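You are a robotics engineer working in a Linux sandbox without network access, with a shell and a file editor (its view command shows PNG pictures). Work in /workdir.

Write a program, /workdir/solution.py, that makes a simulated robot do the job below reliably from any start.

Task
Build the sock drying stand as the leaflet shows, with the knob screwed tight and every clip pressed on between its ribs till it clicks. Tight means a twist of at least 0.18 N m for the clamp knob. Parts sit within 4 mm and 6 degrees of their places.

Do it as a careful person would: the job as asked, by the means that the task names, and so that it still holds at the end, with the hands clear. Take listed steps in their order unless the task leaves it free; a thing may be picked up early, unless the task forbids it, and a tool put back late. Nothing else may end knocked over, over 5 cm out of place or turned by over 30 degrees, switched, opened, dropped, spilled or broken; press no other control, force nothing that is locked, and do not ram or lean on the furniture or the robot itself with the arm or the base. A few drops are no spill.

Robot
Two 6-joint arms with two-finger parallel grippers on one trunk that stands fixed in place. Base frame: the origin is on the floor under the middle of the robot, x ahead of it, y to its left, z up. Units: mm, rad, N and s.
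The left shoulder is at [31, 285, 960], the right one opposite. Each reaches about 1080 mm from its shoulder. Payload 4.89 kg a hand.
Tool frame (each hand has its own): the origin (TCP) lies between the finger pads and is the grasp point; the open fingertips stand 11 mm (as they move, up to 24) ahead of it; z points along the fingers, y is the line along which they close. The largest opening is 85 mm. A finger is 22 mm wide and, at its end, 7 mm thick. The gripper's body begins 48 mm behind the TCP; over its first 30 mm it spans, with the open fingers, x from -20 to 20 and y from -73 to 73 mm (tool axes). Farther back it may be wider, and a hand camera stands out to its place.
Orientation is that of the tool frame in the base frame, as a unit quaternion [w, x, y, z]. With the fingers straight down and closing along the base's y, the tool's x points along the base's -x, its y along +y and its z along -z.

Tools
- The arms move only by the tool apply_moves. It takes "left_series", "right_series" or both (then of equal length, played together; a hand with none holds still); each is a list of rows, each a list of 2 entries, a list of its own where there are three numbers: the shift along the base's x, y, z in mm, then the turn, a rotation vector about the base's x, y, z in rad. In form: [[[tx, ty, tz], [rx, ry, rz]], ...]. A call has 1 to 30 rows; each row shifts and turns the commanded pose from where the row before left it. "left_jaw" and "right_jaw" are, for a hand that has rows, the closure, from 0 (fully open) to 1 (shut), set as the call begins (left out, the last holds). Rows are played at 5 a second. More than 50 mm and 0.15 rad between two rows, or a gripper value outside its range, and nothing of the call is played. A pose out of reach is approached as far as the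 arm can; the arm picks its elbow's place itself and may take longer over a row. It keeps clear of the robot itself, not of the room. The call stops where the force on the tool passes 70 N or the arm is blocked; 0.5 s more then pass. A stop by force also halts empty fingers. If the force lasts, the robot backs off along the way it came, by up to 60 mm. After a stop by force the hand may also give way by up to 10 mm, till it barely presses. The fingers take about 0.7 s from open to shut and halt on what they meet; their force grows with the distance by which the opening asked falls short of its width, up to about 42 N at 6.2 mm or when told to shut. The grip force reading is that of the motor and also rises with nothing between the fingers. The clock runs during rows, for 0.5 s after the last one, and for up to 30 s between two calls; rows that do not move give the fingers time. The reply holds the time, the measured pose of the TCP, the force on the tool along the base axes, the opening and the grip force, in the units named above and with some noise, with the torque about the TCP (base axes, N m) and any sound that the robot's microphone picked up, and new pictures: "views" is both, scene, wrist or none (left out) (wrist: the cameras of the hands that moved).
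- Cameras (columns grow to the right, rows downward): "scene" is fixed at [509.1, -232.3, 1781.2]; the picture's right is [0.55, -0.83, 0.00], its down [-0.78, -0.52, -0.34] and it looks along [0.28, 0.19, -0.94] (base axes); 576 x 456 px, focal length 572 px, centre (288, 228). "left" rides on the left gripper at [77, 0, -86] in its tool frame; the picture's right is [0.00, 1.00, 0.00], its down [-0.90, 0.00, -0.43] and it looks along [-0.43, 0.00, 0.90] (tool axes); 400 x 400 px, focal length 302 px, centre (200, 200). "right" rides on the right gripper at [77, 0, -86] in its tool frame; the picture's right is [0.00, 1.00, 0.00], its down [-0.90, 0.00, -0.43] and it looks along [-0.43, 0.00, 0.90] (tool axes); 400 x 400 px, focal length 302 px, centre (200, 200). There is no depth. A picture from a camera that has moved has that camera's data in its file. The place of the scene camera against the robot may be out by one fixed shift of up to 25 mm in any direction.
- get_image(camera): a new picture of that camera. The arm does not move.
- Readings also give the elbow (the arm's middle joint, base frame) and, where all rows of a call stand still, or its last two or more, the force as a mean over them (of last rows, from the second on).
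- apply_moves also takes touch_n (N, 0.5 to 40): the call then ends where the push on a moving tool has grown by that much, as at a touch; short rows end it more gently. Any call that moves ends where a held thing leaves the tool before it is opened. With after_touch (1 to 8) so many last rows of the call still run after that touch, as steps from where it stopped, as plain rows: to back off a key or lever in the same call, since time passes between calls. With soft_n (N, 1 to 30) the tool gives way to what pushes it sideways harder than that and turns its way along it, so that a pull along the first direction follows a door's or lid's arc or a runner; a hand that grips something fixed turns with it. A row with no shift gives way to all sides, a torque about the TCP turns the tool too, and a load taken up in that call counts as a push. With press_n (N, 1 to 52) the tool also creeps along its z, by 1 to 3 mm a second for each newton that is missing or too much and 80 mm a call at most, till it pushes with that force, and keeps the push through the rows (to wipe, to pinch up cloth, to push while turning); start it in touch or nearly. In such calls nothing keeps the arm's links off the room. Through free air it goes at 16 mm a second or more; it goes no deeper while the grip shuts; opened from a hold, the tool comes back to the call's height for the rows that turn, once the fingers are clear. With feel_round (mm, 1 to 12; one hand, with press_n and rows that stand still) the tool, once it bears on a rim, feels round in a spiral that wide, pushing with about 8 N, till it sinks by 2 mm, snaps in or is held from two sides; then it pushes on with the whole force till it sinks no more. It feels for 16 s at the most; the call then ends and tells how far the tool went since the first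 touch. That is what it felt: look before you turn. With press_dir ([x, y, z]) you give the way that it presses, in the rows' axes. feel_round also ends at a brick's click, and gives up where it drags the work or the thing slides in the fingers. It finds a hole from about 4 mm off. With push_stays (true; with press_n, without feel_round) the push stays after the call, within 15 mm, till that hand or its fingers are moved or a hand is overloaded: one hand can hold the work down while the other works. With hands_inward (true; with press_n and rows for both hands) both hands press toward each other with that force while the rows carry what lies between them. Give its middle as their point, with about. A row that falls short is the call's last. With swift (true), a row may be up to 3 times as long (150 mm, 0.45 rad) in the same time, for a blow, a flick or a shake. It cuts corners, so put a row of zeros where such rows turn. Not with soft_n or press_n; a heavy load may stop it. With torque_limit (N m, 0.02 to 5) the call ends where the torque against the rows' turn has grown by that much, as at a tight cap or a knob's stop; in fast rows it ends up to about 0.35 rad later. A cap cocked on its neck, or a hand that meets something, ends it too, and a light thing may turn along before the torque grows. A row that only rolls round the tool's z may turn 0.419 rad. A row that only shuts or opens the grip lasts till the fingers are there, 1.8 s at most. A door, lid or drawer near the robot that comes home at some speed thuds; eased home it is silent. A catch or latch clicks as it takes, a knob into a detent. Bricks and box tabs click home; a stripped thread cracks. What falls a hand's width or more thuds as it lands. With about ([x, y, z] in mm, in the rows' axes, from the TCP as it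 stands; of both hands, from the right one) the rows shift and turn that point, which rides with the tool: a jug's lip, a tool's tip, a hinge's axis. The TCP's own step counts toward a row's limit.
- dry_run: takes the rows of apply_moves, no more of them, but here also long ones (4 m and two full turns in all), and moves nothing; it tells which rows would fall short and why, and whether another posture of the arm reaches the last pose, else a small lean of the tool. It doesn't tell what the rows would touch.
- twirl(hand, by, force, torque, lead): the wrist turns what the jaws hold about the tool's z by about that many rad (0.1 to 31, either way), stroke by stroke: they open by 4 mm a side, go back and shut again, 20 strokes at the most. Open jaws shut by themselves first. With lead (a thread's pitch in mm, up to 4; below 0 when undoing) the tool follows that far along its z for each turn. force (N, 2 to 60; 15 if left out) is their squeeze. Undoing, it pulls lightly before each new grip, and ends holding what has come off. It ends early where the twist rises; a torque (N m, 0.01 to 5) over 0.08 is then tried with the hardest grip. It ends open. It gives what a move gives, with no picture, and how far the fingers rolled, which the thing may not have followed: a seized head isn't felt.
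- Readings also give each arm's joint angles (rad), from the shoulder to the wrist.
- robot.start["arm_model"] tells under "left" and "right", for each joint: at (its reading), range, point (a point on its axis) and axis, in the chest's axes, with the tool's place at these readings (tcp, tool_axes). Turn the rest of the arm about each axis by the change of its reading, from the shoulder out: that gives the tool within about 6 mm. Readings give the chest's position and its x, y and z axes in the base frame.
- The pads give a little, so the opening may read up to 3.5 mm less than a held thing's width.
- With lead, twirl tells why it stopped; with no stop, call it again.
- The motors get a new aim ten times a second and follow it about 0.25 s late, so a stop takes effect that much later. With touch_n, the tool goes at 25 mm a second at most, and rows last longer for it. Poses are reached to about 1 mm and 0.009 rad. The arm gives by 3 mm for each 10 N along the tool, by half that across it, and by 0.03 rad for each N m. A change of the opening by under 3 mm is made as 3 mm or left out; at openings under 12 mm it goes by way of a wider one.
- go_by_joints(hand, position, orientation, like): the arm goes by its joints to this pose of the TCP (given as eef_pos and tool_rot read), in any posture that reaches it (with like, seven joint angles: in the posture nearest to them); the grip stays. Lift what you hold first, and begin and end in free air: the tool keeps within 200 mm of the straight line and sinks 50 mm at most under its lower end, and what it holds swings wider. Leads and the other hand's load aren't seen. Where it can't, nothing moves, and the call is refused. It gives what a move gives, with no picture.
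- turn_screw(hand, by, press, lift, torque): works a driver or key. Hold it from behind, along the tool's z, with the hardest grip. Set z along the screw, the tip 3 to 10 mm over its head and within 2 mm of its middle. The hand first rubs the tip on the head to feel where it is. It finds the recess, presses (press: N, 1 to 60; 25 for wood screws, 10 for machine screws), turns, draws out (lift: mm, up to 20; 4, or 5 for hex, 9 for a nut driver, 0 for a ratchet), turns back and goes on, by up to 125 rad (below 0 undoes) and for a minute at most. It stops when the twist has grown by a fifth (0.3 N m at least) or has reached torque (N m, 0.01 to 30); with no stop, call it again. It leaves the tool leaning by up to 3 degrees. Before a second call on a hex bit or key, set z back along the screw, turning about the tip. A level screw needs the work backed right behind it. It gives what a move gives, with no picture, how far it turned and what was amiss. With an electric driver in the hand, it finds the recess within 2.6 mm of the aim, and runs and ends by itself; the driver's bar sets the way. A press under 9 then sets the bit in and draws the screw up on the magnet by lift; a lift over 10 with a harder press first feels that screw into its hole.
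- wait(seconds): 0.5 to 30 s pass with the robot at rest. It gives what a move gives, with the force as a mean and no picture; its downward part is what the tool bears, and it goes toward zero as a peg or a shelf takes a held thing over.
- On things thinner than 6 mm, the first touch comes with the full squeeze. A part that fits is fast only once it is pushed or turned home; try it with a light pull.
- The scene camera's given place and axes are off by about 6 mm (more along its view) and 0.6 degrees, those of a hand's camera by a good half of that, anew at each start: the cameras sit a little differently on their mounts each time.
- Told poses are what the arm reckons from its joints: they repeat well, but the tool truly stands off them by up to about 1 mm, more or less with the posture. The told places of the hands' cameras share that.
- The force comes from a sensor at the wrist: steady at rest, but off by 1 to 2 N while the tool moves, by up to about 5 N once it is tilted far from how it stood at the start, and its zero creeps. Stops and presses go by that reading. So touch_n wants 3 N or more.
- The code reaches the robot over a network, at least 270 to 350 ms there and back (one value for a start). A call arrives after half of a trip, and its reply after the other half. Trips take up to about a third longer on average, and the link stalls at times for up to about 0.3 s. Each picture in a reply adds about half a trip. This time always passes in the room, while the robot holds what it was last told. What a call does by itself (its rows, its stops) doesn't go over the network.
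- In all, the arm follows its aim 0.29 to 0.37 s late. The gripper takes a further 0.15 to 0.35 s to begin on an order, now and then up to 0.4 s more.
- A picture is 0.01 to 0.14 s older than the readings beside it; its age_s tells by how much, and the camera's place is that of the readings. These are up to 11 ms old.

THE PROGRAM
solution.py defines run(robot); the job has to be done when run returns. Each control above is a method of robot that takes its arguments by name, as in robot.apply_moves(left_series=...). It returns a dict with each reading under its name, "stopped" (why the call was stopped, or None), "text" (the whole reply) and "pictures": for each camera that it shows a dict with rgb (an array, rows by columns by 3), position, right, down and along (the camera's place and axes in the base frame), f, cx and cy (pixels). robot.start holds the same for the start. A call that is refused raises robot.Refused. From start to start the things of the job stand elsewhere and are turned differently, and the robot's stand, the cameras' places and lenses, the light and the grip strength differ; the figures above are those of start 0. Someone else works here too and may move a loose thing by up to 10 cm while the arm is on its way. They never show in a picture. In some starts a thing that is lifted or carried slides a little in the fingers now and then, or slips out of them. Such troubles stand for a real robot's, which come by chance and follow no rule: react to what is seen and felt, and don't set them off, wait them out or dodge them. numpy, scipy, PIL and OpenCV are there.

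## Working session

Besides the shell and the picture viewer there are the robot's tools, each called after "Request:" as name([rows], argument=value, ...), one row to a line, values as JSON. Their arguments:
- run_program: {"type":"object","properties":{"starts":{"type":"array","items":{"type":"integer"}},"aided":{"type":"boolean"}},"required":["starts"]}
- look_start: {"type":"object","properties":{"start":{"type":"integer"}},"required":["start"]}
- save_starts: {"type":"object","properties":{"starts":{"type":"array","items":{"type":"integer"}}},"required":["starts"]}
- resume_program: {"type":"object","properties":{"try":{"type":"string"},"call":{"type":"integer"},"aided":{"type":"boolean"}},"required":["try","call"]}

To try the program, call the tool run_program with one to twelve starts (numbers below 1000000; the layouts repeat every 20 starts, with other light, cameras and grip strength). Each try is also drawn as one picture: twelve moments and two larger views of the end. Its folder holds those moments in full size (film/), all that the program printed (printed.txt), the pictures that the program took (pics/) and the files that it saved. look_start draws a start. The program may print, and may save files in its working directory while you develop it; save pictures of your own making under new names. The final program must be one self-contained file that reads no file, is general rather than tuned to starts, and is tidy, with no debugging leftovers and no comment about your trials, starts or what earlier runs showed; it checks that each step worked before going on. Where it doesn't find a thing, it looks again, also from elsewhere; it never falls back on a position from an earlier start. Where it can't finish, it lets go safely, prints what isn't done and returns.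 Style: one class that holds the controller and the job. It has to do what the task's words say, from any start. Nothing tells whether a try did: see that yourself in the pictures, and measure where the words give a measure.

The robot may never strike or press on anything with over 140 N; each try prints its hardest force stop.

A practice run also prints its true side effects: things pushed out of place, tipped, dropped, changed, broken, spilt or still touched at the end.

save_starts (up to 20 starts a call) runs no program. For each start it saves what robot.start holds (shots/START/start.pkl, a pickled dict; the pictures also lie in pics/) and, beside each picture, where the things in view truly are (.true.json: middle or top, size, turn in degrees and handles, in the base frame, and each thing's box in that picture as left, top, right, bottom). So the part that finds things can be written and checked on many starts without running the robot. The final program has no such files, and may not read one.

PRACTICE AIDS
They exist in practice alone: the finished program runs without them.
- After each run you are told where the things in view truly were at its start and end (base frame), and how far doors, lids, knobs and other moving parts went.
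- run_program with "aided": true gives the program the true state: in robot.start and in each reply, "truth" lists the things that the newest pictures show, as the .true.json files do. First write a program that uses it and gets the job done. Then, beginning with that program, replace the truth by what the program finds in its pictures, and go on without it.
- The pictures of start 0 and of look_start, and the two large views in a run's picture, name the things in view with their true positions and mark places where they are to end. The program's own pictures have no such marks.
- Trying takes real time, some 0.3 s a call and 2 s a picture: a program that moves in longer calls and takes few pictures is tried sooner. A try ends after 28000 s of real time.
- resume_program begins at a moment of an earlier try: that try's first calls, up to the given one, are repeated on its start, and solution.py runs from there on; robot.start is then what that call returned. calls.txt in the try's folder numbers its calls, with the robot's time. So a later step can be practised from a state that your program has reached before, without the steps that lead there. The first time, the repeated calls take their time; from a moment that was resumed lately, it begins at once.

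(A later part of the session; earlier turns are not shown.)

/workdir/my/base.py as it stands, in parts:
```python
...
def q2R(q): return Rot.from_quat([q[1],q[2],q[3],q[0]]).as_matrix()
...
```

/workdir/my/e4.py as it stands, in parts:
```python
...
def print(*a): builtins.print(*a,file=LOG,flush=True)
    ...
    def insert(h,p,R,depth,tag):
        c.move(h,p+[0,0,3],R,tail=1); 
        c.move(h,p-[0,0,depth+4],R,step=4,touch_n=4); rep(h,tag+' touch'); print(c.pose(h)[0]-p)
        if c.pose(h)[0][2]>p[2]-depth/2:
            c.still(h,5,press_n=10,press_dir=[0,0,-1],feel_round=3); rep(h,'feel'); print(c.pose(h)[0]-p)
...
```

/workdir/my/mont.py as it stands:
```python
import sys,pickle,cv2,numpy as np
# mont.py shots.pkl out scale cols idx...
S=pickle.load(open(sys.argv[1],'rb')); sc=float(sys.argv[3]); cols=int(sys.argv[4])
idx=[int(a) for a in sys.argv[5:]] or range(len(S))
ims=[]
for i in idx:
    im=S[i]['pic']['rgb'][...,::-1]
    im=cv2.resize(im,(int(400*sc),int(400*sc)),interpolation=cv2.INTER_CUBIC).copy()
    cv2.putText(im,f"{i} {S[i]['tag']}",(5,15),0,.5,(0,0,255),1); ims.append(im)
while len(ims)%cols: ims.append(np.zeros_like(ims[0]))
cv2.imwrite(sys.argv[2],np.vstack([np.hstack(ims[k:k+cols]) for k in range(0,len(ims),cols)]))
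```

View /workdir/start0/pics/000_scene.png

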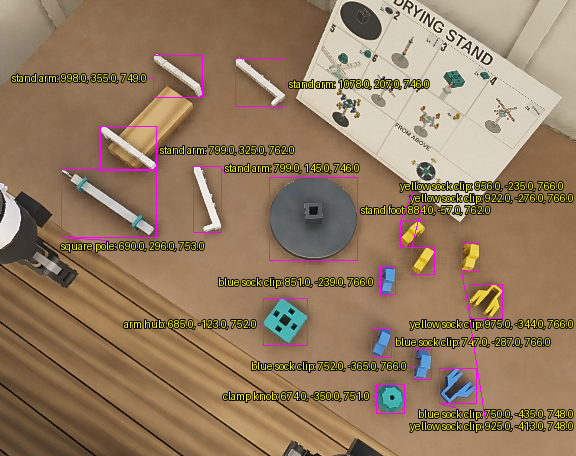

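```bash
cd /workdir && mkdir -p tmp && python3 - <<'E'
import pickle,cv2,numpy as np
rows=[]
for s in (0,4,6,9,11,17):
    S=pickle.load(open(f'runs/006_start{s}/shots.pkl','rb'))
    rows.append(np.hstack([cv2.resize(S[i]['pic']['rgb'][...,::-1],(300,300),interpolation=cv2.INTER_AREA) for i in (0,1,2,3,5)]))
cv2.imwrite('tmp/a.png',np.vstack(rows))
print([ (s['tag'],s['cam']) for s in S]); print(S[0]['pic'].keys())
E
python3 - <<'E'
import json,glob
for s in range(20):
    f=glob.glob(f'/workdir/shots/{s}/pics/*scene*.true.json')[0]
    T=json.load(open(f)); T=T['things'] if isinstance(T,dict) else T
    if s==0: print(T[0])
    print(s,' | '.join(f"{t['name'].split()[0][:4] if 'clip' in t['name'] else t['name'].split()[-1]} {t['centre'][0]:.0f},{t['centre'][1]:.0f},{t['centre'][2]:.0f} y{t['yaw']:.0f} t{t['tilt']:.0f}" for t in T))
E
```

```text
[('', 'right'), ('', 'left'), ('', 'right'), ('', 'left'), ('', 'scene'), ('', 'left'), ('', 'right')]
dict_keys(['position', 'right', 'down', 'along', 'f', 'cx', 'cy', 'age_s', 'rgb'])
{'name': 'stand foot', 'centre': [884.0, -57.0, 762.0], 'size': [170.0, 170.0, 44.0], 'yaw': -145.0, 'tilt': 0, 'foot_top_z': [740.0, 784.0], 'box': [269, 177, 357, 260]}
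0 foot 884,-57,762 y-145 t0 | pole 690,296,753 y89 t90 | hub 685,-123,752 y87 t0 | arm 799,325,762 y-94 t0 | arm 799,145,746 y54 t90 | arm 1078,207,746 y80 t90 | arm 998,355,749 y81 t9 | knob 674,-350,751 y107 t0 | blue 851,-239,766 y-65 t0 | blue 747,-287,766 y-81 t0 | blue 752,-365,766 y-68 t0 | blue 750,-435,748 y-6 t90 | yell 922,-276,766 y-92 t0 | yell 956,-235,766 y-107 t0 | yell 975,-344,766 y-67 t0 | yell 925,-413,748 y-178 t90
1 foot 818,-15,762 y49 t0 | pole 672,286,753 y102 t90 | hub 674,-211,752 y-136 t0 | arm 1094,392,746 y-113 t90 | arm 844,317,762 y-94 t0 | arm 738,200,746 y-91 t90 | arm 878,221,746 y13 t90 | knob 702,-377,751 y156 t0 | blue 823,-214,766 y-76 t0 | blue 798,-296,748 y114 t90 | blue 851,-410,766 y-75 t0 | blue 850,-450,766 y-93 t0 | yell 936,-203,766 y-116 t0 | yell 959,-293,766 y-94 t0 | yell 867,-356,766 y-90 t0 | yell 973,-475,766 y-111 t0
2 foot 707,79,762 y70 t0 | pole 639,330,753 y93 t90 | hub 753,-93,752 y43 t0 | arm 901,378,762 y-85 t0 | arm 779,423,746 y-62 t90 | arm 794,287,746 y16 t90 | arm 914,176,746 y-179 t90 | knob 694,-198,751 y-97 t0 | blue 794,-187,766 y-112 t0 | blue 837,-112,766 y-83 t0 | blue 799,-253,748 y-78 t90 | blue 759,-367,766 y-64 t0 | yell 918,-172,766 y-70 t0 | yell 931,-242,766 y-108 t0 | yell 998,-240,766 y-122 t0 | yell 952,-326,748 y137 t90
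3 foot 851,27,762 y155 t0 | pole 704,412,753 y98 t90 | hub 852,-454,752 y-72 t0 | arm 827,431,762 y-92 t0 | arm 872,430,762 y-92 t0 | arm 973,301,746 y-88 t90 | arm 836,276,746 y89 t90 | knob 719,-204,751 y-78 t0 | blue 814,-179,766 y-114 t0 | blue 843,-232,766 y-123 t0 | blue 813,-282,766 y-110 t0 | blue 908,-284,766 y-86 t0 | yell 892,-160,766 y-118 t0 | yell 970,-216,748 y112 t90 | yell 1027,-306,766 y-56 t0 | yell 913,-349,766 y-122 t0
4 foot 849,9,762 y-6 t0 | pole 713,384,753 y92 t90 | hub 719,-377,752 y47 t0 | arm 653,408,746 y-95 t90 | arm 819,421,762 y-92 t0 | arm 881,196,746 y163 t90 | arm 1103,346,746 y-100 t90 | knob 730,-180,751 y154 t0 | blue 850,-153,748 y39 t90 | blue 808,-241,748 y-174 t90 | blue 816,-294,766 y-95 t0 | blue 911,-307,766 y-85 t0 | yell 938,-140,766 y-117 t0 | yell 947,-227,748 y18 t90 | yell 995,-331,748 y125 t90 | yell 888,-390,766 y-75 t0
5 foot 820,-38,762 y180 t0 | pole 691,315,753 y86 t90 | hub 696,-306,752 y121 t0 | arm 629,255,746 y91 t90 | arm 866,329,762 y-102 t0 | arm 780,172,746 y-64 t90 | arm 963,164,746 y-174 t90 | knob 703,-440,751 y-116 t0 | blue 825,-182,766 y-103 t0 | blue 810,-325,748 y-156 t90 | blue 919,-349,766 y-82 t0 | blue 808,-469,766 y-66 t0 | yell 940,-280,766 y-125 t0 | yell 1005,-288,766 y-108 t0 | yell 957,-412,766 y-108 t0 | yell 804,-407,766 y-121 t0
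6 foot 742,38,762 y-24 t0 | pole 700,381,753 y90 t90 | hub 936,-94,752 y-163 t0 | arm 647,335,746 y-96 t90 | arm 917,277,746 y-93 t90 | arm 855,390,762 y-77 t0 | arm 899,400,762 y-77 t0 | knob 756,-268,751 y-71 t0 | blue 781,-164,766 y-89 t0 | blue 855,-220,766 y-96 t0 | blue 842,-283,748 y150 t90 | blue 805,-402,748 y49 t90 | yell 935,-160,766 y-99 t0 | yell 950,-234,748 y-161 t90 | yell 918,-309,766 y-86 t0 | yell 1040,-358,766 y-125 t0
7 foot 876,112,762 y-166 t0 | pole 649,337,753 y81 t90 | hub 687,-407,752 y76 t0 | arm 783,293,746 y38 t90 | arm 816,434,762 y-102 t0 | arm 1033,247,746 y75 t90 | arm 904,415,762 y-102 t0 | knob 763,-249,751 y-118 t0 | blue 759,-174,766 y-122 t0 | blue 841,-236,766 y-99 t0 | blue 751,-323,766 y-68 t0 | blue 821,-332,766 y-67 t0 | yell 855,-140,748 y111 t90 | yell 920,-200,766 y-85 t0 | yell 979,-238,766 y-82 t0 | yell 1001,-359,766 y-84 t0
8 foot 906,-99,762 y-89 t0 | pole 675,276,753 y77 t90 | hub 710,-150,752 y-79 t0 | arm 851,47,746 y164 t90 | arm 1005,227,746 y-60 t90 | arm 862,257,762 y-110 t0 | arm 839,420,746 y-60 t90 | knob 680,-434,751 y-54 t0 | blue 813,-244,766 y-79 t0 | blue 763,-296,766 y-83 t0 | blue 821,-380,766 y-81 t0 | blue 949,-339,766 y-110 t0 | yell 963,-238,766 y-87 t0 | yell 905,-290,766 y-76 t0 | yell 1043,-367,766 y-93 t0 | yell 907,-479,766 y-77 t0
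9 foot 902,94,762 y179 t0 | pole 736,171,753 y34 t90 | hub 723,21,752 y39 t0 | arm 716,362,746 y-19 t90 | arm 712,580,746 y10 t90 | arm 889,317,746 y63 t90 | arm 940,352,746 y73 t90 | knob 746,-160,751 y-92 t0 | blue 804,-67,748 y177 t90 | blue 835,-127,766 y-90 t0 | blue 823,-192,748 y-92 t90 | blue 745,-273,766 y-96 t0 | yell 929,-36,766 y-71 t0 | yell 974,-115,748 y-13 t90 | yell 959,-194,766 y-85 t0 | yell 924,-279,766 y-108 t0
10 foot 727,19,762 y33 t0 | pole 674,411,753 y81 t90 | hub 671,-293,752 y-123 t0 | arm 654,212,746 y116 t90 | arm 924,120,746 y45 t90 | arm 872,243,746 y-168 t90 | arm 921,429,762 y-83 t0 | knob 765,-327,751 y-163 t0 | blue 714,-172,748 y-175 t90 | blue 809,-222,748 y130 t90 | blue 839,-303,766 y-90 t0 | blue 842,-372,766 y-66 t0 | yell 964,-99,748 y-149 t90 | yell 911,-182,766 y-61 t0 | yell 1004,-302,748 y140 t90 | yell 897,-264,766 y-75 t0
11 foot 740,-69,762 y168 t0 | pole 667,230,753 y88 t90 | hub 690,-265,752 y-22 t0 | arm 725,125,746 y85 t90 | arm 842,112,746 y-40 t90 | arm 994,189,746 y81 t90 | arm 989,352,746 y179 t90 | knob 698,-387,751 y-126 t0 | blue 952,-175,748 y-138 t90 | blue 768,-320,766 y-100 t0 | blue 785,-374,748 y91 t90 | blue 805,-490,766 y-71 t0 | yell 816,-261,766 y-62 t0 | yell 915,-259,766 y-61 t0 | yell 929,-393,766 y-120 t0 | yell 947,-327,766 y-55 t0
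12 foot 740,-21,762 y79 t0 | pole 698,390,753 y91 t90 | hub 957,5,752 y-23 t0 | arm 875,176,746 y32 t90 | arm 995,454,746 y-90 t90 | arm 622,350,746 y-76 t90 | arm 780,335,746 y-63 t90 | knob 735,-298,751 y-73 t0 | blue 757,-196,748 y-54 t90 | blue 842,-213,748 y-107 t90 | blue 818,-299,766 y-89 t0 | blue 840,-399,766 y-113 t0 | yell 934,-165,766 y-120 t0 | yell 1001,-169,766 y-75 t0 | yell 984,-281,748 y-14 t90 | yell 954,-382,766 y-110 t0
13 foot 821,80,762 y61 t0 | pole 645,308,753 y84 t90 | hub 763,-92,752 y67 t0 | arm 763,494,746 y-81 t90 | arm 819,325,762 y-90 t0 | arm 864,325,762 y-90 t0 | arm 1018,336,746 y89 t90 | knob 726,-272,751 y131 t0 | blue 893,-87,748 y65 t90 | blue 852,-225,766 y-73 t0 | blue 846,-299,748 y-122 t90 | blue 800,-396,766 y-69 t0 | yell 922,-181,766 y-117 t0 | yell 942,-246,766 y-96 t0 | yell 1031,-276,766 y-85 t0 | yell 976,-368,748 y7 t90
14 foot 753,-15,762 y97 t0 | pole 701,430,753 y74 t90 | hub 669,-319,752 y-74 t0 | arm 800,205,746 y-33 t90 | arm 878,415,762 y-92 t0 | arm 964,240,746 y-137 t90 | arm 1099,283,746 y177 t90 | knob 698,-203,751 y58 t0 | blue 948,-94,748 y-8 t90 | blue 791,-234,766 y-121 t0 | blue 953,-206,766 y-112 t0 | blue 741,-388,766 y-111 t0 | yell 830,-177,766 y-82 t0 | yell 889,-231,766 y-83 t0 | yell 1065,-274,766 y-101 t0 | yell 927,-359,748 y-22 t90
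15 foot 857,-79,762 y-102 t0 | pole 680,261,753 y95 t90 | hub 1017,-300,752 y-90 t0 | arm 844,167,746 y-76 t90 | arm 847,324,762 y-84 t0 | arm 891,328,762 y-84 t0 | arm 961,158,746 y69 t90 | knob 702,-413,751 y-166 t0 | blue 844,-218,766 y-91 t0 | blue 757,-271,748 y149 t90 | blue 793,-346,766 y-90 t0 | blue 812,-460,748 y74 t90 | yell 946,-234,766 y-84 t0 | yell 918,-275,766 y-105 t0 | yell 911,-339,748 y64 t90 | yell 903,-461,748 y71 t90
16 foot 768,-37,762 y15 t0 | pole 675,254,753 y86 t90 | hub 665,-408,752 y140 t0 | arm 773,372,762 y-111 t0 | arm 663,471,746 y-111 t90 | arm 984,345,746 y-104 t90 | arm 923,161,746 y120 t90 | knob 722,-218,751 y-105 t0 | blue 933,-126,766 y-87 t0 | blue 796,-207,766 y-78 t0 | blue 764,-320,766 y-99 t0 | blue 806,-373,766 y-60 t0 | yell 889,-172,766 y-100 t0 | yell 963,-239,766 y-110 t0 | yell 884,-281,748 y150 t90 | yell 991,-335,748 y-83 t90
17 foot 884,171,762 y23 t0 | pole 651,491,753 y96 t90 | hub 722,124,752 y-88 t0 | arm 777,481,762 y-52 t0 | arm 827,359,746 y-163 t90 | arm 848,536,762 y-52 t0 | arm 884,563,762 y-52 t0 | knob 762,-114,751 y-4 t0 | blue 818,-51,766 y-89 t0 | blue 715,-33,766 y-63 t0 | blue 734,-190,748 y-58 t90 | blue 782,-254,766 y-71 t0 | yell 881,-27,766 y-111 t0 | yell 957,-24,766 y-107 t0 | yell 932,-131,748 y-171 t90 | yell 1021,-144,766 y-66 t0
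18 foot 764,12,762 y-104 t0 | pole 678,381,753 y70 t90 | hub 688,-158,752 y-8 t0 | arm 859,189,746 y156 t90 | arm 825,379,762 y-106 t0 | arm 868,366,762 y-106 t0 | arm 912,354,762 y-106 t0 | knob 732,-294,751 y104 t0 | blue 925,-64,766 y-88 t0 | blue 883,-183,766 y-87 t0 | blue 843,-263,766 y-71 t0 | blue 802,-316,766 y-59 t0 | yell 921,-132,766 y-111 t0 | yell 1019,-211,766 y-87 t0 | yell 1018,-302,766 y-55 t0 | yell 795,-408,748 y-124 t90
19 foot 777,97,762 y-131 t0 | pole 665,387,753 y106 t90 | hub 857,-80,752 y156 t0 | arm 803,514,746 y171 t90 | arm 850,266,746 y-8 t90 | arm 893,378,762 y-90 t0 | arm 938,378,762 y-90 t0 | knob 661,-199,751 y57 t0 | blue 940,-120,766 y-80 t0 | blue 826,-214,766 y-118 t0 | blue 730,-308,766 y-73 t0 | blue 840,-295,766 y-107 t0 | yell 976,-186,766 y-65 t0 | yell 908,-241,766 y-100 t0 | yell 1047,-242,766 y-113 t0 | yell 797,-409,766 y-123 t0
```

View /workdir/tmp/a.png

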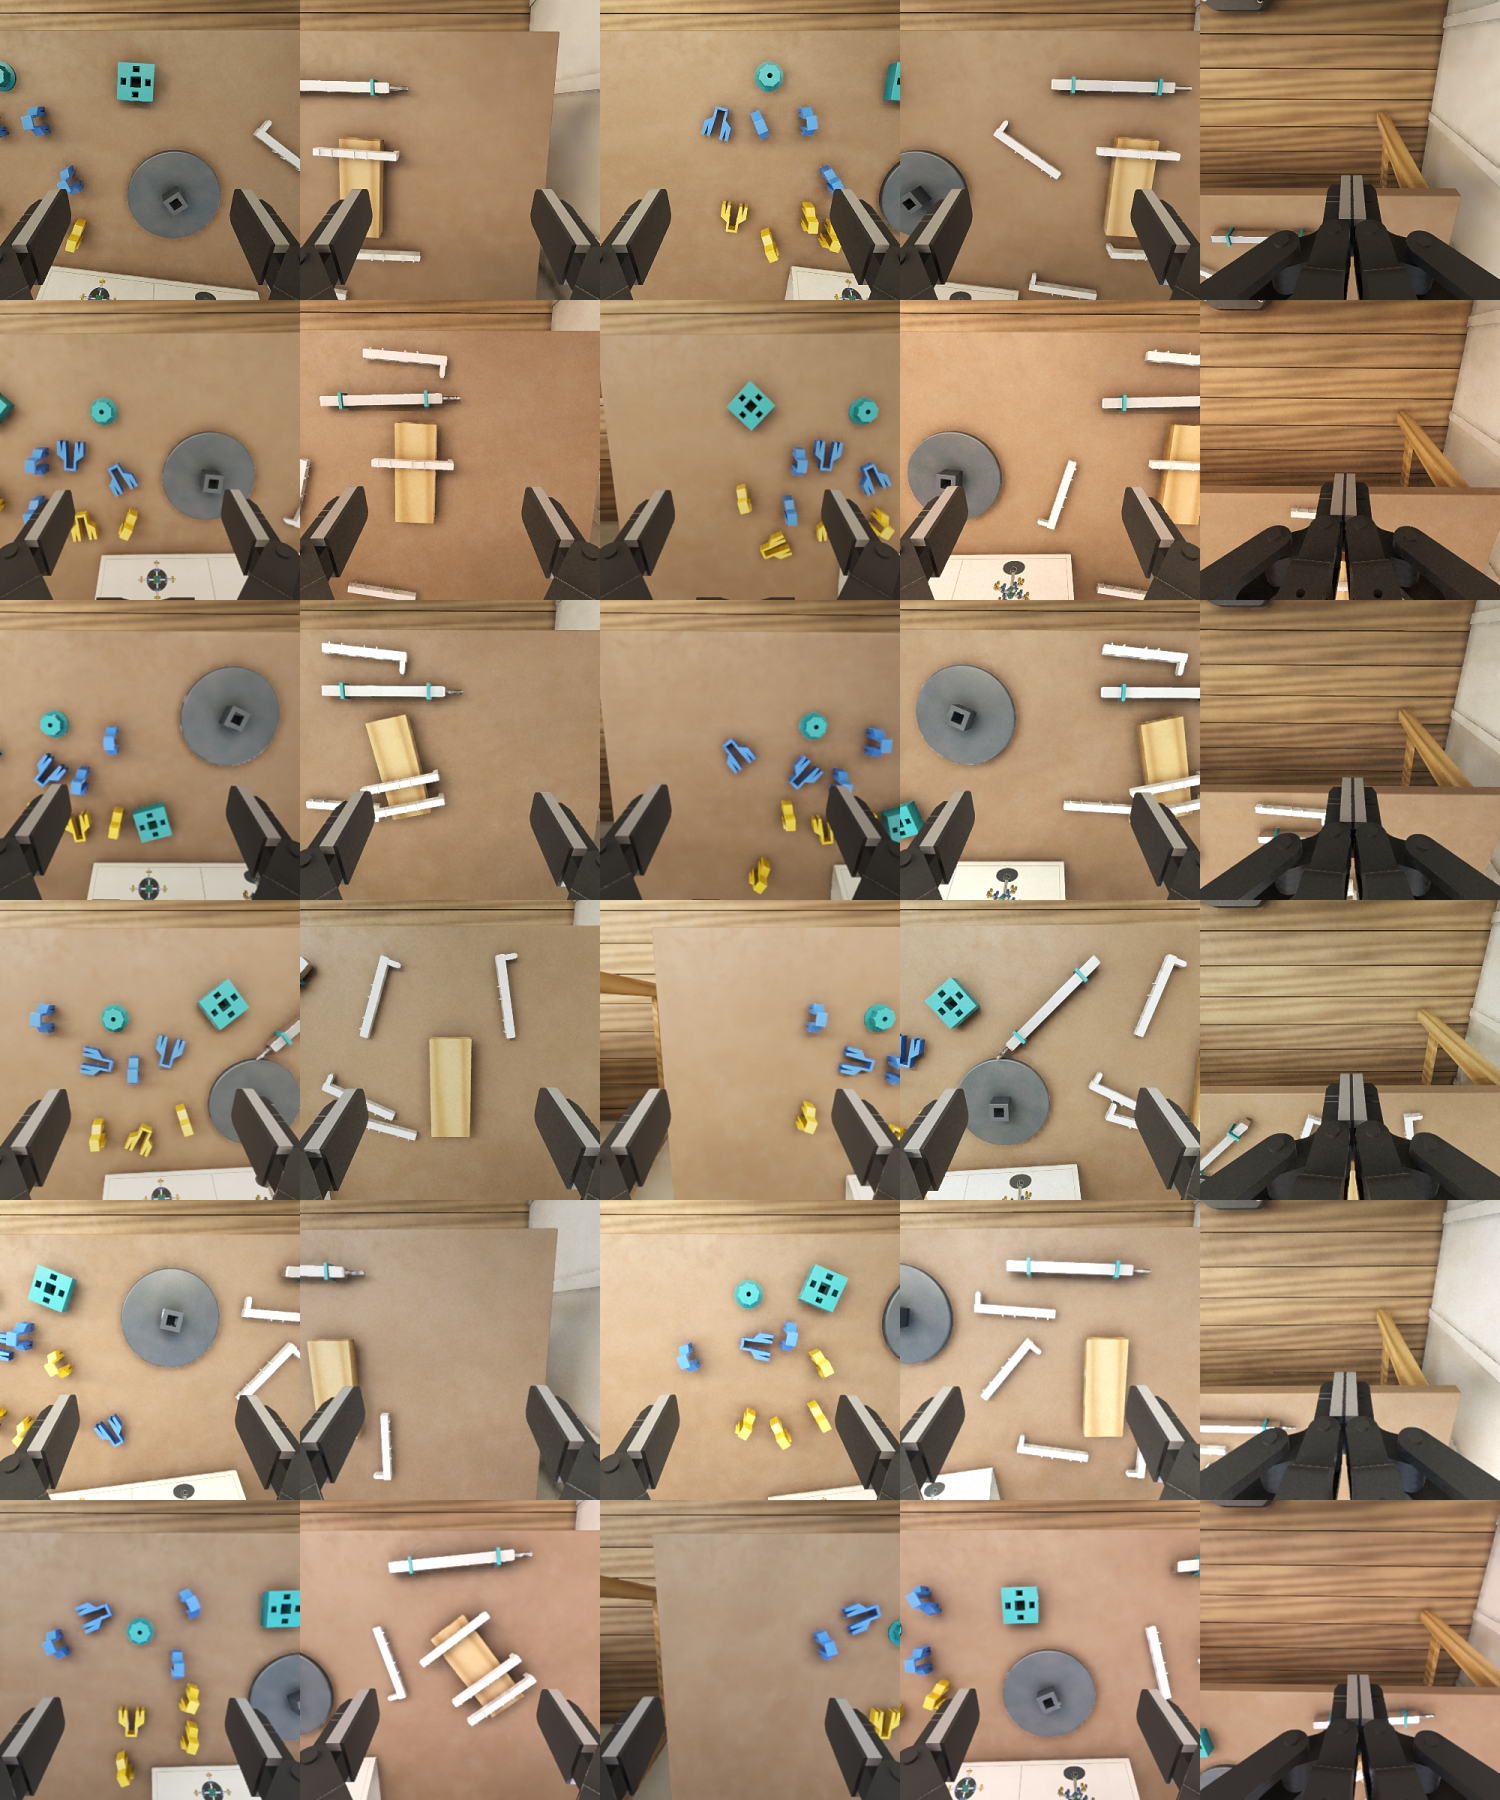

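```bash
cd /workdir && python3 - <<'E'
import pickle
for r in ('003_start0','004_start18','005_start18','007_start38'):
    S=pickle.load(open(f'runs/{r}/shots.pkl','rb')); print(r,[(i,s['tag'],s['cam'][0]) for i,s in enumerate(S)])
E
python3 my/mont.py runs/007_start38/shots.pkl tmp/a.png 0.95 5 0 1 2 3 4 5 6 7 8 9 11 12 13 14 15 16 17 19 20 21
```

```text
003_start0 [(0, 'leaf', 'r'), (1, 'leaf', 'r'), (2, 'leaf', 'r'), (3, 'leaf', 'r'), (4, 'leaf', 'r'), (5, 'leaf', 'r'), (6, 'foot', 'r'), (7, 'hub', 'r'), (8, 'knob', 'r'), (9, 'lying', 'r'), (10, 'standing', 'r'), (11, 'pole', 'l'), (12, 'pole', 'l'), (13, 'arm', 'l'), (14, 'arm', 'l')]
004_start18 [(0, 'foot', 'r'), (1, 'pole', 'l'), (2, 'pole held', 'l'), (3, 'above', 'l'), (4, 'in', 'l'), (5, 'in', 'l')]
005_start18 [(0, 'pole held', 'l'), (1, 'pole above', 'l'), (2, 'pole in', 'l'), (3, 'in', 'l'), (4, 'hub held', 'r'), (5, 'hub above', 'r'), (6, 'hub in', 'r'), (7, 'hub on', 'r'), (8, 'arm held', 'l'), (9, 'arm above', 'l'), (10, 'arm in', 'l'), (11, 'arm on', 'l'), (12, 'arm held', 'l'), (13, 'arm above', 'l'), (14, 'arm in', 'l'), (15, 'arm on', 'l'), (16, 'arm held', 'l'), (17, 'arm above', 'l'), (18, 'arm in', 'l'), (19, 'arm on', 'l')]
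007_start38 [(0, 'pole', 'l'), (1, 'hub', 'r'), (2, 'hub held', 'r'), (3, 'arm', 'l'), (4, 'arm', 'l'), (5, 'arm', 'l'), (6, 'knob', 'r'), (7, 'knob', 'r'), (8, 'knob touch', 'r'), (9, 'knob feel', 'r'), (10, 'twirl', 'r'), (11, 'twirl', 'r'), (12, 'twirl', 'r'), (13, 'built', 'r'), (14, 'clip', 'r'), (15, 'clip above', 'r'), (16, 'clip touch', 'r'), (17, 'released', 'r'), (18, 'pressed', 'r'), (19, 'after', 'r'), (20, 'clip', 'r'), (21, 'clip above', 'r'), (22, 'clip touch', 'r'), (23, 'released', 'r'), (24, 'pressed', 'r'), (25, 'after', 'r')]
```

View /workdir/tmp/a.png

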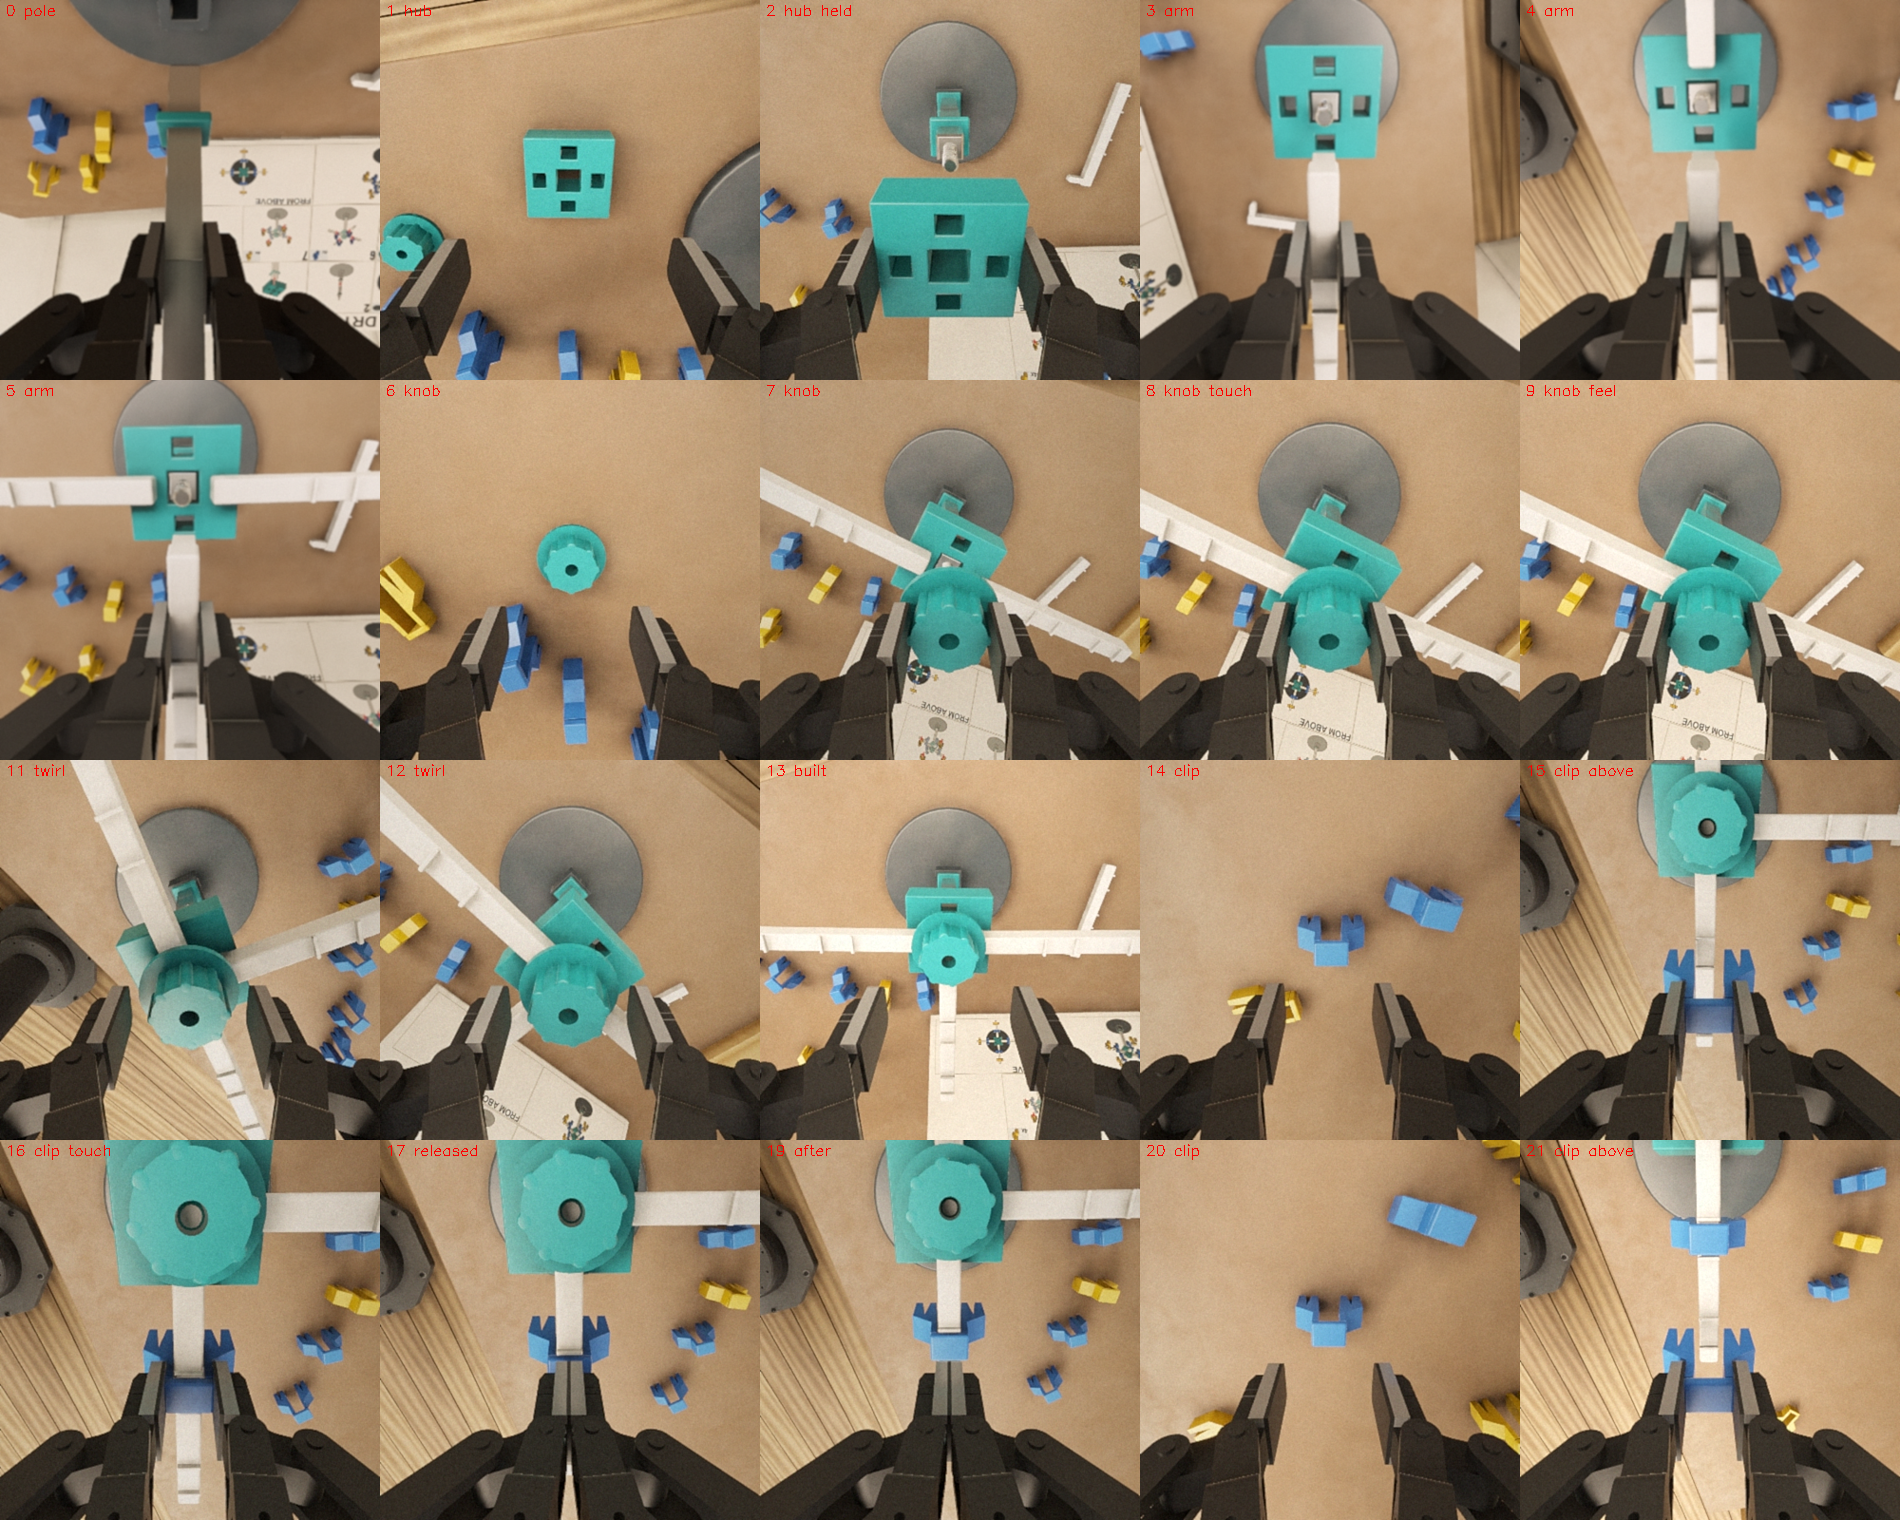

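```bash
cd /workdir && cat runs/007_start38/log.txt | grep -iE "twirl|knob touch|feel|press|clip touch|top touch" | grep -v truth | cut -c1-420 | head -24; python3 - <<'E'
import sys; sys.path.insert(0,'my')
from rect import *
import pickle
S=pickle.load(open('runs/003_start0/shots.pkl','rb'))
im=S[9]['pic']['rgb'][...,::-1]
a=cv2.resize(im[120:280,120:280],None,fx=5,fy=5,interpolation=cv2.INTER_CUBIC)
S6=pickle.load(open('runs/006_start0/shots.pkl','rb'))
b=cv2.resize(S6[2]['pic']['rgb'][240:400,0:160,::-1],None,fx=5,fy=5,interpolation=cv2.INTER_CUBIC)
b=(255*(b/255.)**.6).astype(np.uint8)
cv2.imwrite('tmp/a.png',np.hstack([a,b]))
for s in (0,1,2,3):
    st=pickle.load(open(f'shots/{s}/start.pkl','rb')); print(st['chest position'],st['pictures']['left']['f'],st['pictures']['right']['f'],st['pictures']['scene']['position'],st['left_eef_pos'])
print(st.keys()); print(st['arm_model'])
E
```

```text
knob touch t 131.0 p [767.1, 12.4, 1005.4] F [0.3, 0.2, 1.3] T [0.02, 0.07, 0.01] op 36.0 g 24.9  ["stopped in row 6 (right hand): the force on the tool changed by as much as was asked; the commanded pose now lies on the row's line, as far along as the tool got"]
feel t 149.1 p [766.5, 9.4, 1004.9] F [0.5, 1.4, 6.0] T [0.27, 0.04, 0.01] op 36.0 g 25.3  ['the right tool went since the first touch: [-0.4, -2.8, -0.5]']
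twirl t 220.7 p [763.6, 11.0, 1002.3] F [0.2, -0.2, 0.2] T [0.03, 0.01, 0.0] op 53.6 g 0.0  ['fingers rolled: 18.151', 'strokes: 7']
twirl t 288.8 p [764.1, 12.4, 1001.0] F [-0.3, -0.2, 0.0] T [0.02, -0.05, 0.01] op 52.8 g 0.1  ['fingers rolled: 15.708', 'strokes: 6']
twirl t 328.3 p [763.6, 12.5, 1001.3] F [-0.2, 0.0, 0.2] T [-0.01, -0.03, 0.0] op 53.2 g 0.0  ['fingers rolled: 4.102', 'strokes: 4', 'stopped: the twist at the wrist rose to the torque asked for']
clip touch t 353.9 p [746.3, -58.0, 982.9] F [0.0, -0.2, 1.5] T [-0.03, 0.0, 0.02] op 21.1 g 24.5  ["stopped in row 13 (right hand): the force on the tool changed by as much as was asked; the commanded pose now lies on the row's line, as far along as the tool got"]
press t 355.9 p [746.4, -58.8, 981.1] F [-1.0, -1.6, 10.1] T [0.15, 0.07, 0.04] op 21.1 g 24.5  ['heard: snap']
top touch t 362.7 p [746.2, -58.5, 997.5] F [-0.1, 0.0, 1.1] T [-0.03, -0.03, 0.0] op 0.0 g 18.0  ["stopped in row 4 (right hand): the force on the tool changed by as much as was asked; the commanded pose now lies on the row's line, as far along as the tool got"]
press 10 t 364.1 p [747.4, -59.3, 996.8] F [-0.9, -1.7, 9.3] T [-0.09, 0.03, 0.04] op 0.0 g 15.9  []
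press 16 t 365.4 p [747.3, -59.6, 996.5] F [-1.3, -3.5, 14.9] T [-0.03, 0.02, 0.04] op 0.0 g 15.4  []
press 22 t 366.7 p [747.3, -60.0, 996.1] F [-2.2, -5.3, 20.7] T [-0.02, 0.1, 0.07] op 0.0 g 15.1  []
press 30 t 368.1 p [747.1, -60.7, 995.9] F [-2.3, -7.2, 29.1] T [0.0, 0.1, 0.06] op 0.0 g 15.6  []
press 40 t 369.4 p [747.2, -61.2, 995.5] F [-3.8, -9.7, 38.9] T [0.01, 0.1, 0.09] op 0.0 g 14.5  []
clip touch t 388.9 p [732.8, -113.0, 979.7] F [0.3, -0.8, 2.6] T [-0.03, 0.03, 0.04] op 21.1 g 25.0  []
top touch t 396.5 p [732.8, -112.7, 993.8] F [0.2, -0.3, 1.7] T [-0.01, 0.03, 0.01] op 0.0 g 14.6  ["stopped in row 6 (right hand): the force on the tool changed by as much as was asked; the commanded pose now lies on the row's line, as far along as the tool got"]
press 10 t 397.9 p [732.8, -113.3, 992.4] F [-0.7, -2.3, 8.3] T [-0.1, 0.01, 0.03] op 0.0 g 14.8  []
press 16 t 399.2 p [733.2, -114.0, 991.7] F [-1.6, -4.6, 14.3] T [-0.12, -0.01, 0.05] op 0.0 g 15.2  []
press 22 t 400.5 p [733.6, -114.9, 991.2] F [-2.5, -6.9, 20.2] T [-0.19, 0.03, 0.08] op 0.0 g 15.3  []
press 30 t 401.8 p [733.7, -115.3, 990.7] F [-3.4, -9.8, 28.3] T [-0.22, 0.07, 0.11] op 0.0 g 15.0  []
press 40 t 403.2 p [733.7, -116.7, 989.4] F [-4.1, -13.1, 36.9] T [-0.24, 0.1, 0.13] op 0.0 g 15.2  []
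[0.1, 0.1, 959.8] 301.6 301.6 [ 509.1 -232.3 1781.2] [531.2, 179.6, 1017.3]
[-0.0, -0.0, 960.1] 301.6 301.6 [ 565.3  119.5 1878.9] [643.1, 209.2, 1030.8]
[0.1, 0.0, 959.8] 301.6 301.6 [ 558.2   62.1 1786.4] [596.3, 290.1, 1026.8]
[-0.0, 0.0, 960.1] 301.6 301.6 [ 673.9 -327.3 1805.8] [665.5, 233.7, 987.0]
dict_keys(['stopped', 'text', 'time_s', 'left_eef_pos', 'left_tool_rot', 'left_contact_force', 'left_wrist_torque', 'left_opening', 'left_grasp_force', 'left_joint angles', 'left_elbow', 'right_eef_pos', 'right_tool_rot', 'right_contact_force', 'right_wrist_torque', 'right_opening', 'right_grasp_force', 'right_joint angles', 'right_elbow', 'chest position', 'chest axes', 'pictures', 'arm_model'])
{'left': {'at': [0.08535, 0.35814, 0.0, 1.54811, 1.90607, 1.5708, 0.085], 'range': [[-2.96706, 2.96706], [-1.65806, 1.95477], [0.0, 0.0], [0.03491, 2.86234], [-1.15192, 4.76475], [-2.96706, 2.96706], [-3.05433, 3.05433]], 'point': [[60.0, 420.0, 0.0], [48.2, 282.5, 0.0], [48.2, 282.5, 0.0], [207.8, 400.3, 398.0], [576.6, 368.8, 269.0], [565.8, 242.3, 269.0], [665.4, 233.7, 169.0]], 'axis': [[0.0, 0.0, -1.0], [0.0852, 0.9964, 0.0], [0.0, 0.0, 0.0], [0.0852, 0.9964, 0.0], [-0.0852, -0.9964, 0.0], [0.9964, -0.0852, -0.0001], [0.0001, -0.0001, 1.0]], 'slides': [False, False, False, False, False, False, False], 'tcp': [665.4, 233.7, 26.9], 'tool_axes': [[-1.0, 0.0003, 0.0001], [0.0003, 1.0, 0.0001], [-0.0001, 0.0001, -1.0]]}, 'right': {'at': [0.08709, 0.19076, 0.0, 1.70117, 1.89176, 1.57149, 0.08692], 'range': [[-2.96706, 2.96706], [-1.65806, 1.95477], [0.0, 0.0], [0.03491, 2.86234], [-1.15192, 4.76475], [-2.96706, 2.96706], [-3.05433, 3.05433]], 'point': [[60.0, -420.0, 0.0], [48.0, -282.5, 0.0], [48.0, -282.5, 0.0], [139.6, -406.0, 417.3], [510.2, -373.6, 293.6], [499.2, -247.1, 293.6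], [598.8, -238.5, 193.6]], 'axis': [[0.0, 0.0, 1.0], [-0.087, 0.9962, 0.0], [0.0, 0.0, 0.0], [-0.087, 0.9962, 0.0], [0.087, -0.9962, 0.0], [-0.9962, -0.087, 0.0], [0.0001, -0.0007, -1.0]], 'slides': [False, False, False, False, False, False, False], 'tcp': [598.8, -238.6, 51.6], 'tool_axes': [[-1.0, -0.0002, -0.0001], [-0.0002, 1.0, -0.0007], [0.0001, -0.0007, -1.0]]}}
```

View /workdir/tmp/a.png

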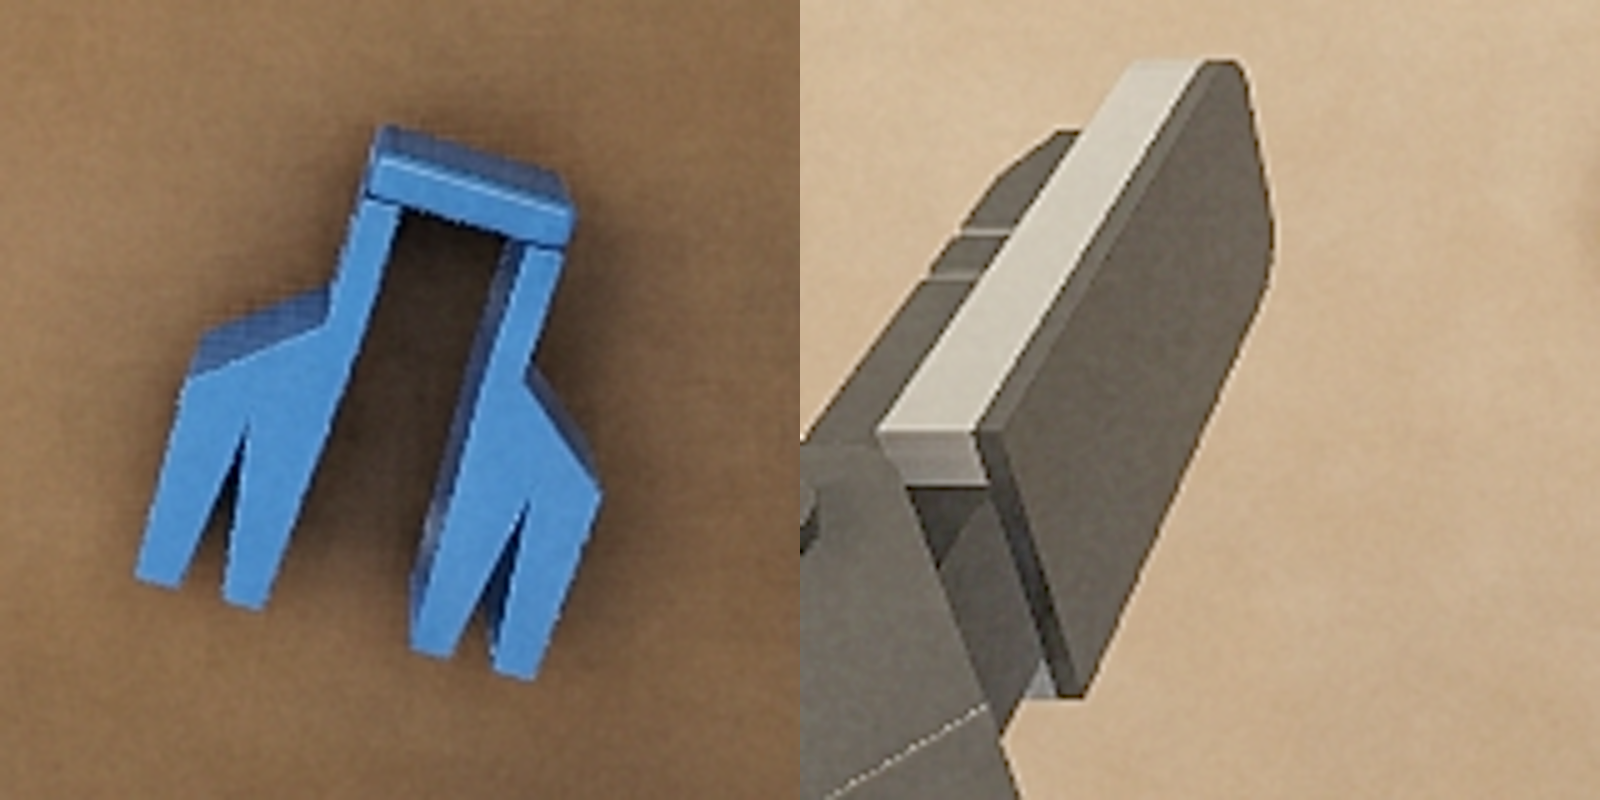

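```bash
cd /workdir && python3 - <<'E'
import sys; sys.path.insert(0,'my')
from rect import *
import pickle
S=pickle.load(open('runs/003_start0/shots.pkl','rb'))
pic=S[9]['pic']
def back(pic,uv,z):
    d=np.array(pic['along'])+(uv[0]-pic['cx'])/pic['f']*np.array(pic['right'])+(uv[1]-pic['cy'])/pic['f']*np.array(pic['down'])
    return pic['position']+d*(z-pic['position'][2])/d[2]
pts=dict(tl=(382,158),tr=(576,212),nl=(327,325),nr=(527,378),sl=(188,380),sr=(601,493),ol=(135,576),ol2=(180,587),il2=(222,598),il=(265,609),ir=(410,648),ir2=(451,659),or2=(494,669),orr=(534,680),vl=(248,416),vr=(530,495),gl=(402,208),gr=(522,243),kl=(348,378),kr=(478,400))
P={k:back(pic,(120+v[0]/5,120+v[1]/5),756) for k,v in pts.items()}
ey=P['orr']-P['ol']; ey/=np.linalg.norm(ey); ez=np.cross(ey,[0,0,-1]); o=(P['orr']+P['ol'])/2
for k,p in P.items(): print(k,round((p-o)@ey,1),round((p-o)@ez,1))
print([pickle.load(open(f'shots/{s}/start.pkl','rb'))['pictures']['scene']['f'] for s in range(20)])
print(set(pickle.load(open(f'shots/{s}/start.pkl','rb'))['pictures']['left']['f'] for s in range(20)))
st=pickle.load(open('shots/3/start.pkl','rb'))
from base import q2R
for h in('left','right'):
  for s in range(3):
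    st=pickle.load(open(f'shots/{s}/start.pkl','rb'))
    p=st['pictures'][h]; R=q2R(st[h+'_tool_rot']); print(R.T@(np.array(p['position'])-st[h+'_eef_pos']),R.T@p['along'],st[h+'_tool_rot'],p['along'])
S6=pickle.load(open('runs/006_start0/shots.pkl','rb'))
CP=np.array([77,0,-85.6]); CR=np.array([[0,1,0],[-.9028,0,-.43],[-.43,0,.9028]])
for k,v in dict(nt=(1205,62),tipA=(1240,63),tipB=(1274,230),farB=(1271,290),farend=(1087,697),nearend=(1003,431),rub=(975,431),strip=(878,431),stript=(1135,60)).items():
    u,w=(v[0]-800)/5,240+v[1]/5
    d=CR[2]+(u-200)/301.6*CR[0]+(w-200)/301.6*CR[1]
    print(k,np.round(CP+d*(-42.5)/d[1],1),np.round(CP+d*(11-77)/d[0],1))
E
```

```text
tl -10.1 52.7
tr 10.1 53.0
nl -10.7 34.3
nr 11.0 34.6
sl -23.1 24.2
sr 22.8 24.3
ol -23.3 0.0
ol2 -18.2 0.1
il2 -13.4 0.1
il -8.4 0.1
ir 8.5 -0.0
ir2 13.4 -0.1
or2 18.5 0.1
orr 23.3 0.0
vl -16.0 22.1
vr 15.6 21.9
gl -6.8 48.4
gr 5.9 48.4
kl -7.0 29.3
kr 6.8 30.8
[572.2, 507.9, 509.8, 396.3, 436.5, 455.1, 477.4, 546.3, 544.4, 560.6, 456.5, 509.4, 561.3, 516.1, 509.3, 568.6, 457.2, 515.3, 579.1, 468.3]
{301.6}
[ 77.5   0.2 -85.3] [-0.4305 -0.0024  0.9026] [0.0, 0.0, 1.0, 0.0] [ 0.4305 -0.0024 -0.9026]
[ 76.6   0.8 -85.4] [-4.297e-01 -4.000e-04  9.030e-01] [0.0, 0.0, 1.0, 0.0] [ 4.297e-01 -4.000e-04 -9.030e-01]
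[ 77.33004517  -0.7        -85.05483005] [-4.28293542e-01  7.00000000e-04  9.03658394e-01] [0.001, 0.0, 1.0, 0.0] [ 4.301e-01  7.000e-04 -9.028e-01]
[ 78.    0.8 -85.9] [-0.4296 -0.0014  0.903 ] [0.0, 0.0, 1.0, 0.0] [ 0.4296 -0.0014 -0.903 ]
[ 76.07224546   1.37224546 -86.04545551] [-0.43090554 -0.00150554  0.90233879] [-0.001, 0.0, 1.0, 0.001] [ 4.291e-01  3.000e-04 -9.032e-01]
[ 77.7  -0.3 -85.8] [-4.293e-01  3.000e-04  9.031e-01] [0.0, 0.0, 1.0, 0.0] [ 4.293e-01  3.000e-04 -9.031e-01]
nt [ 13.8 -42.5   3.6] [ 11.  -44.4   7.5]
tipA [  9.8 -42.5   9.1] [ 11.  -41.7   7.4]
tipB [ -6.8 -42.5   9.5] [ 11.  -33.5 -10.7]
farB [-10.6 -42.5   6.8] [ 11. -32. -16.]
farend [ -9.9 -42.5 -27.4] [ 11.  -32.3 -41.4]
nearend [ 12.  -42.5 -27.5] [ 11.  -43.2 -26.5]
rub [ 14.2 -42.5 -29.4] [ 11.  -44.7 -26.5]
strip [ 20.9 -42.5 -35.4] [ 11.  -50.  -26.5]
stript [ 20.6 -42.5  -5.7] [ 11.  -49.7   7.8]
```

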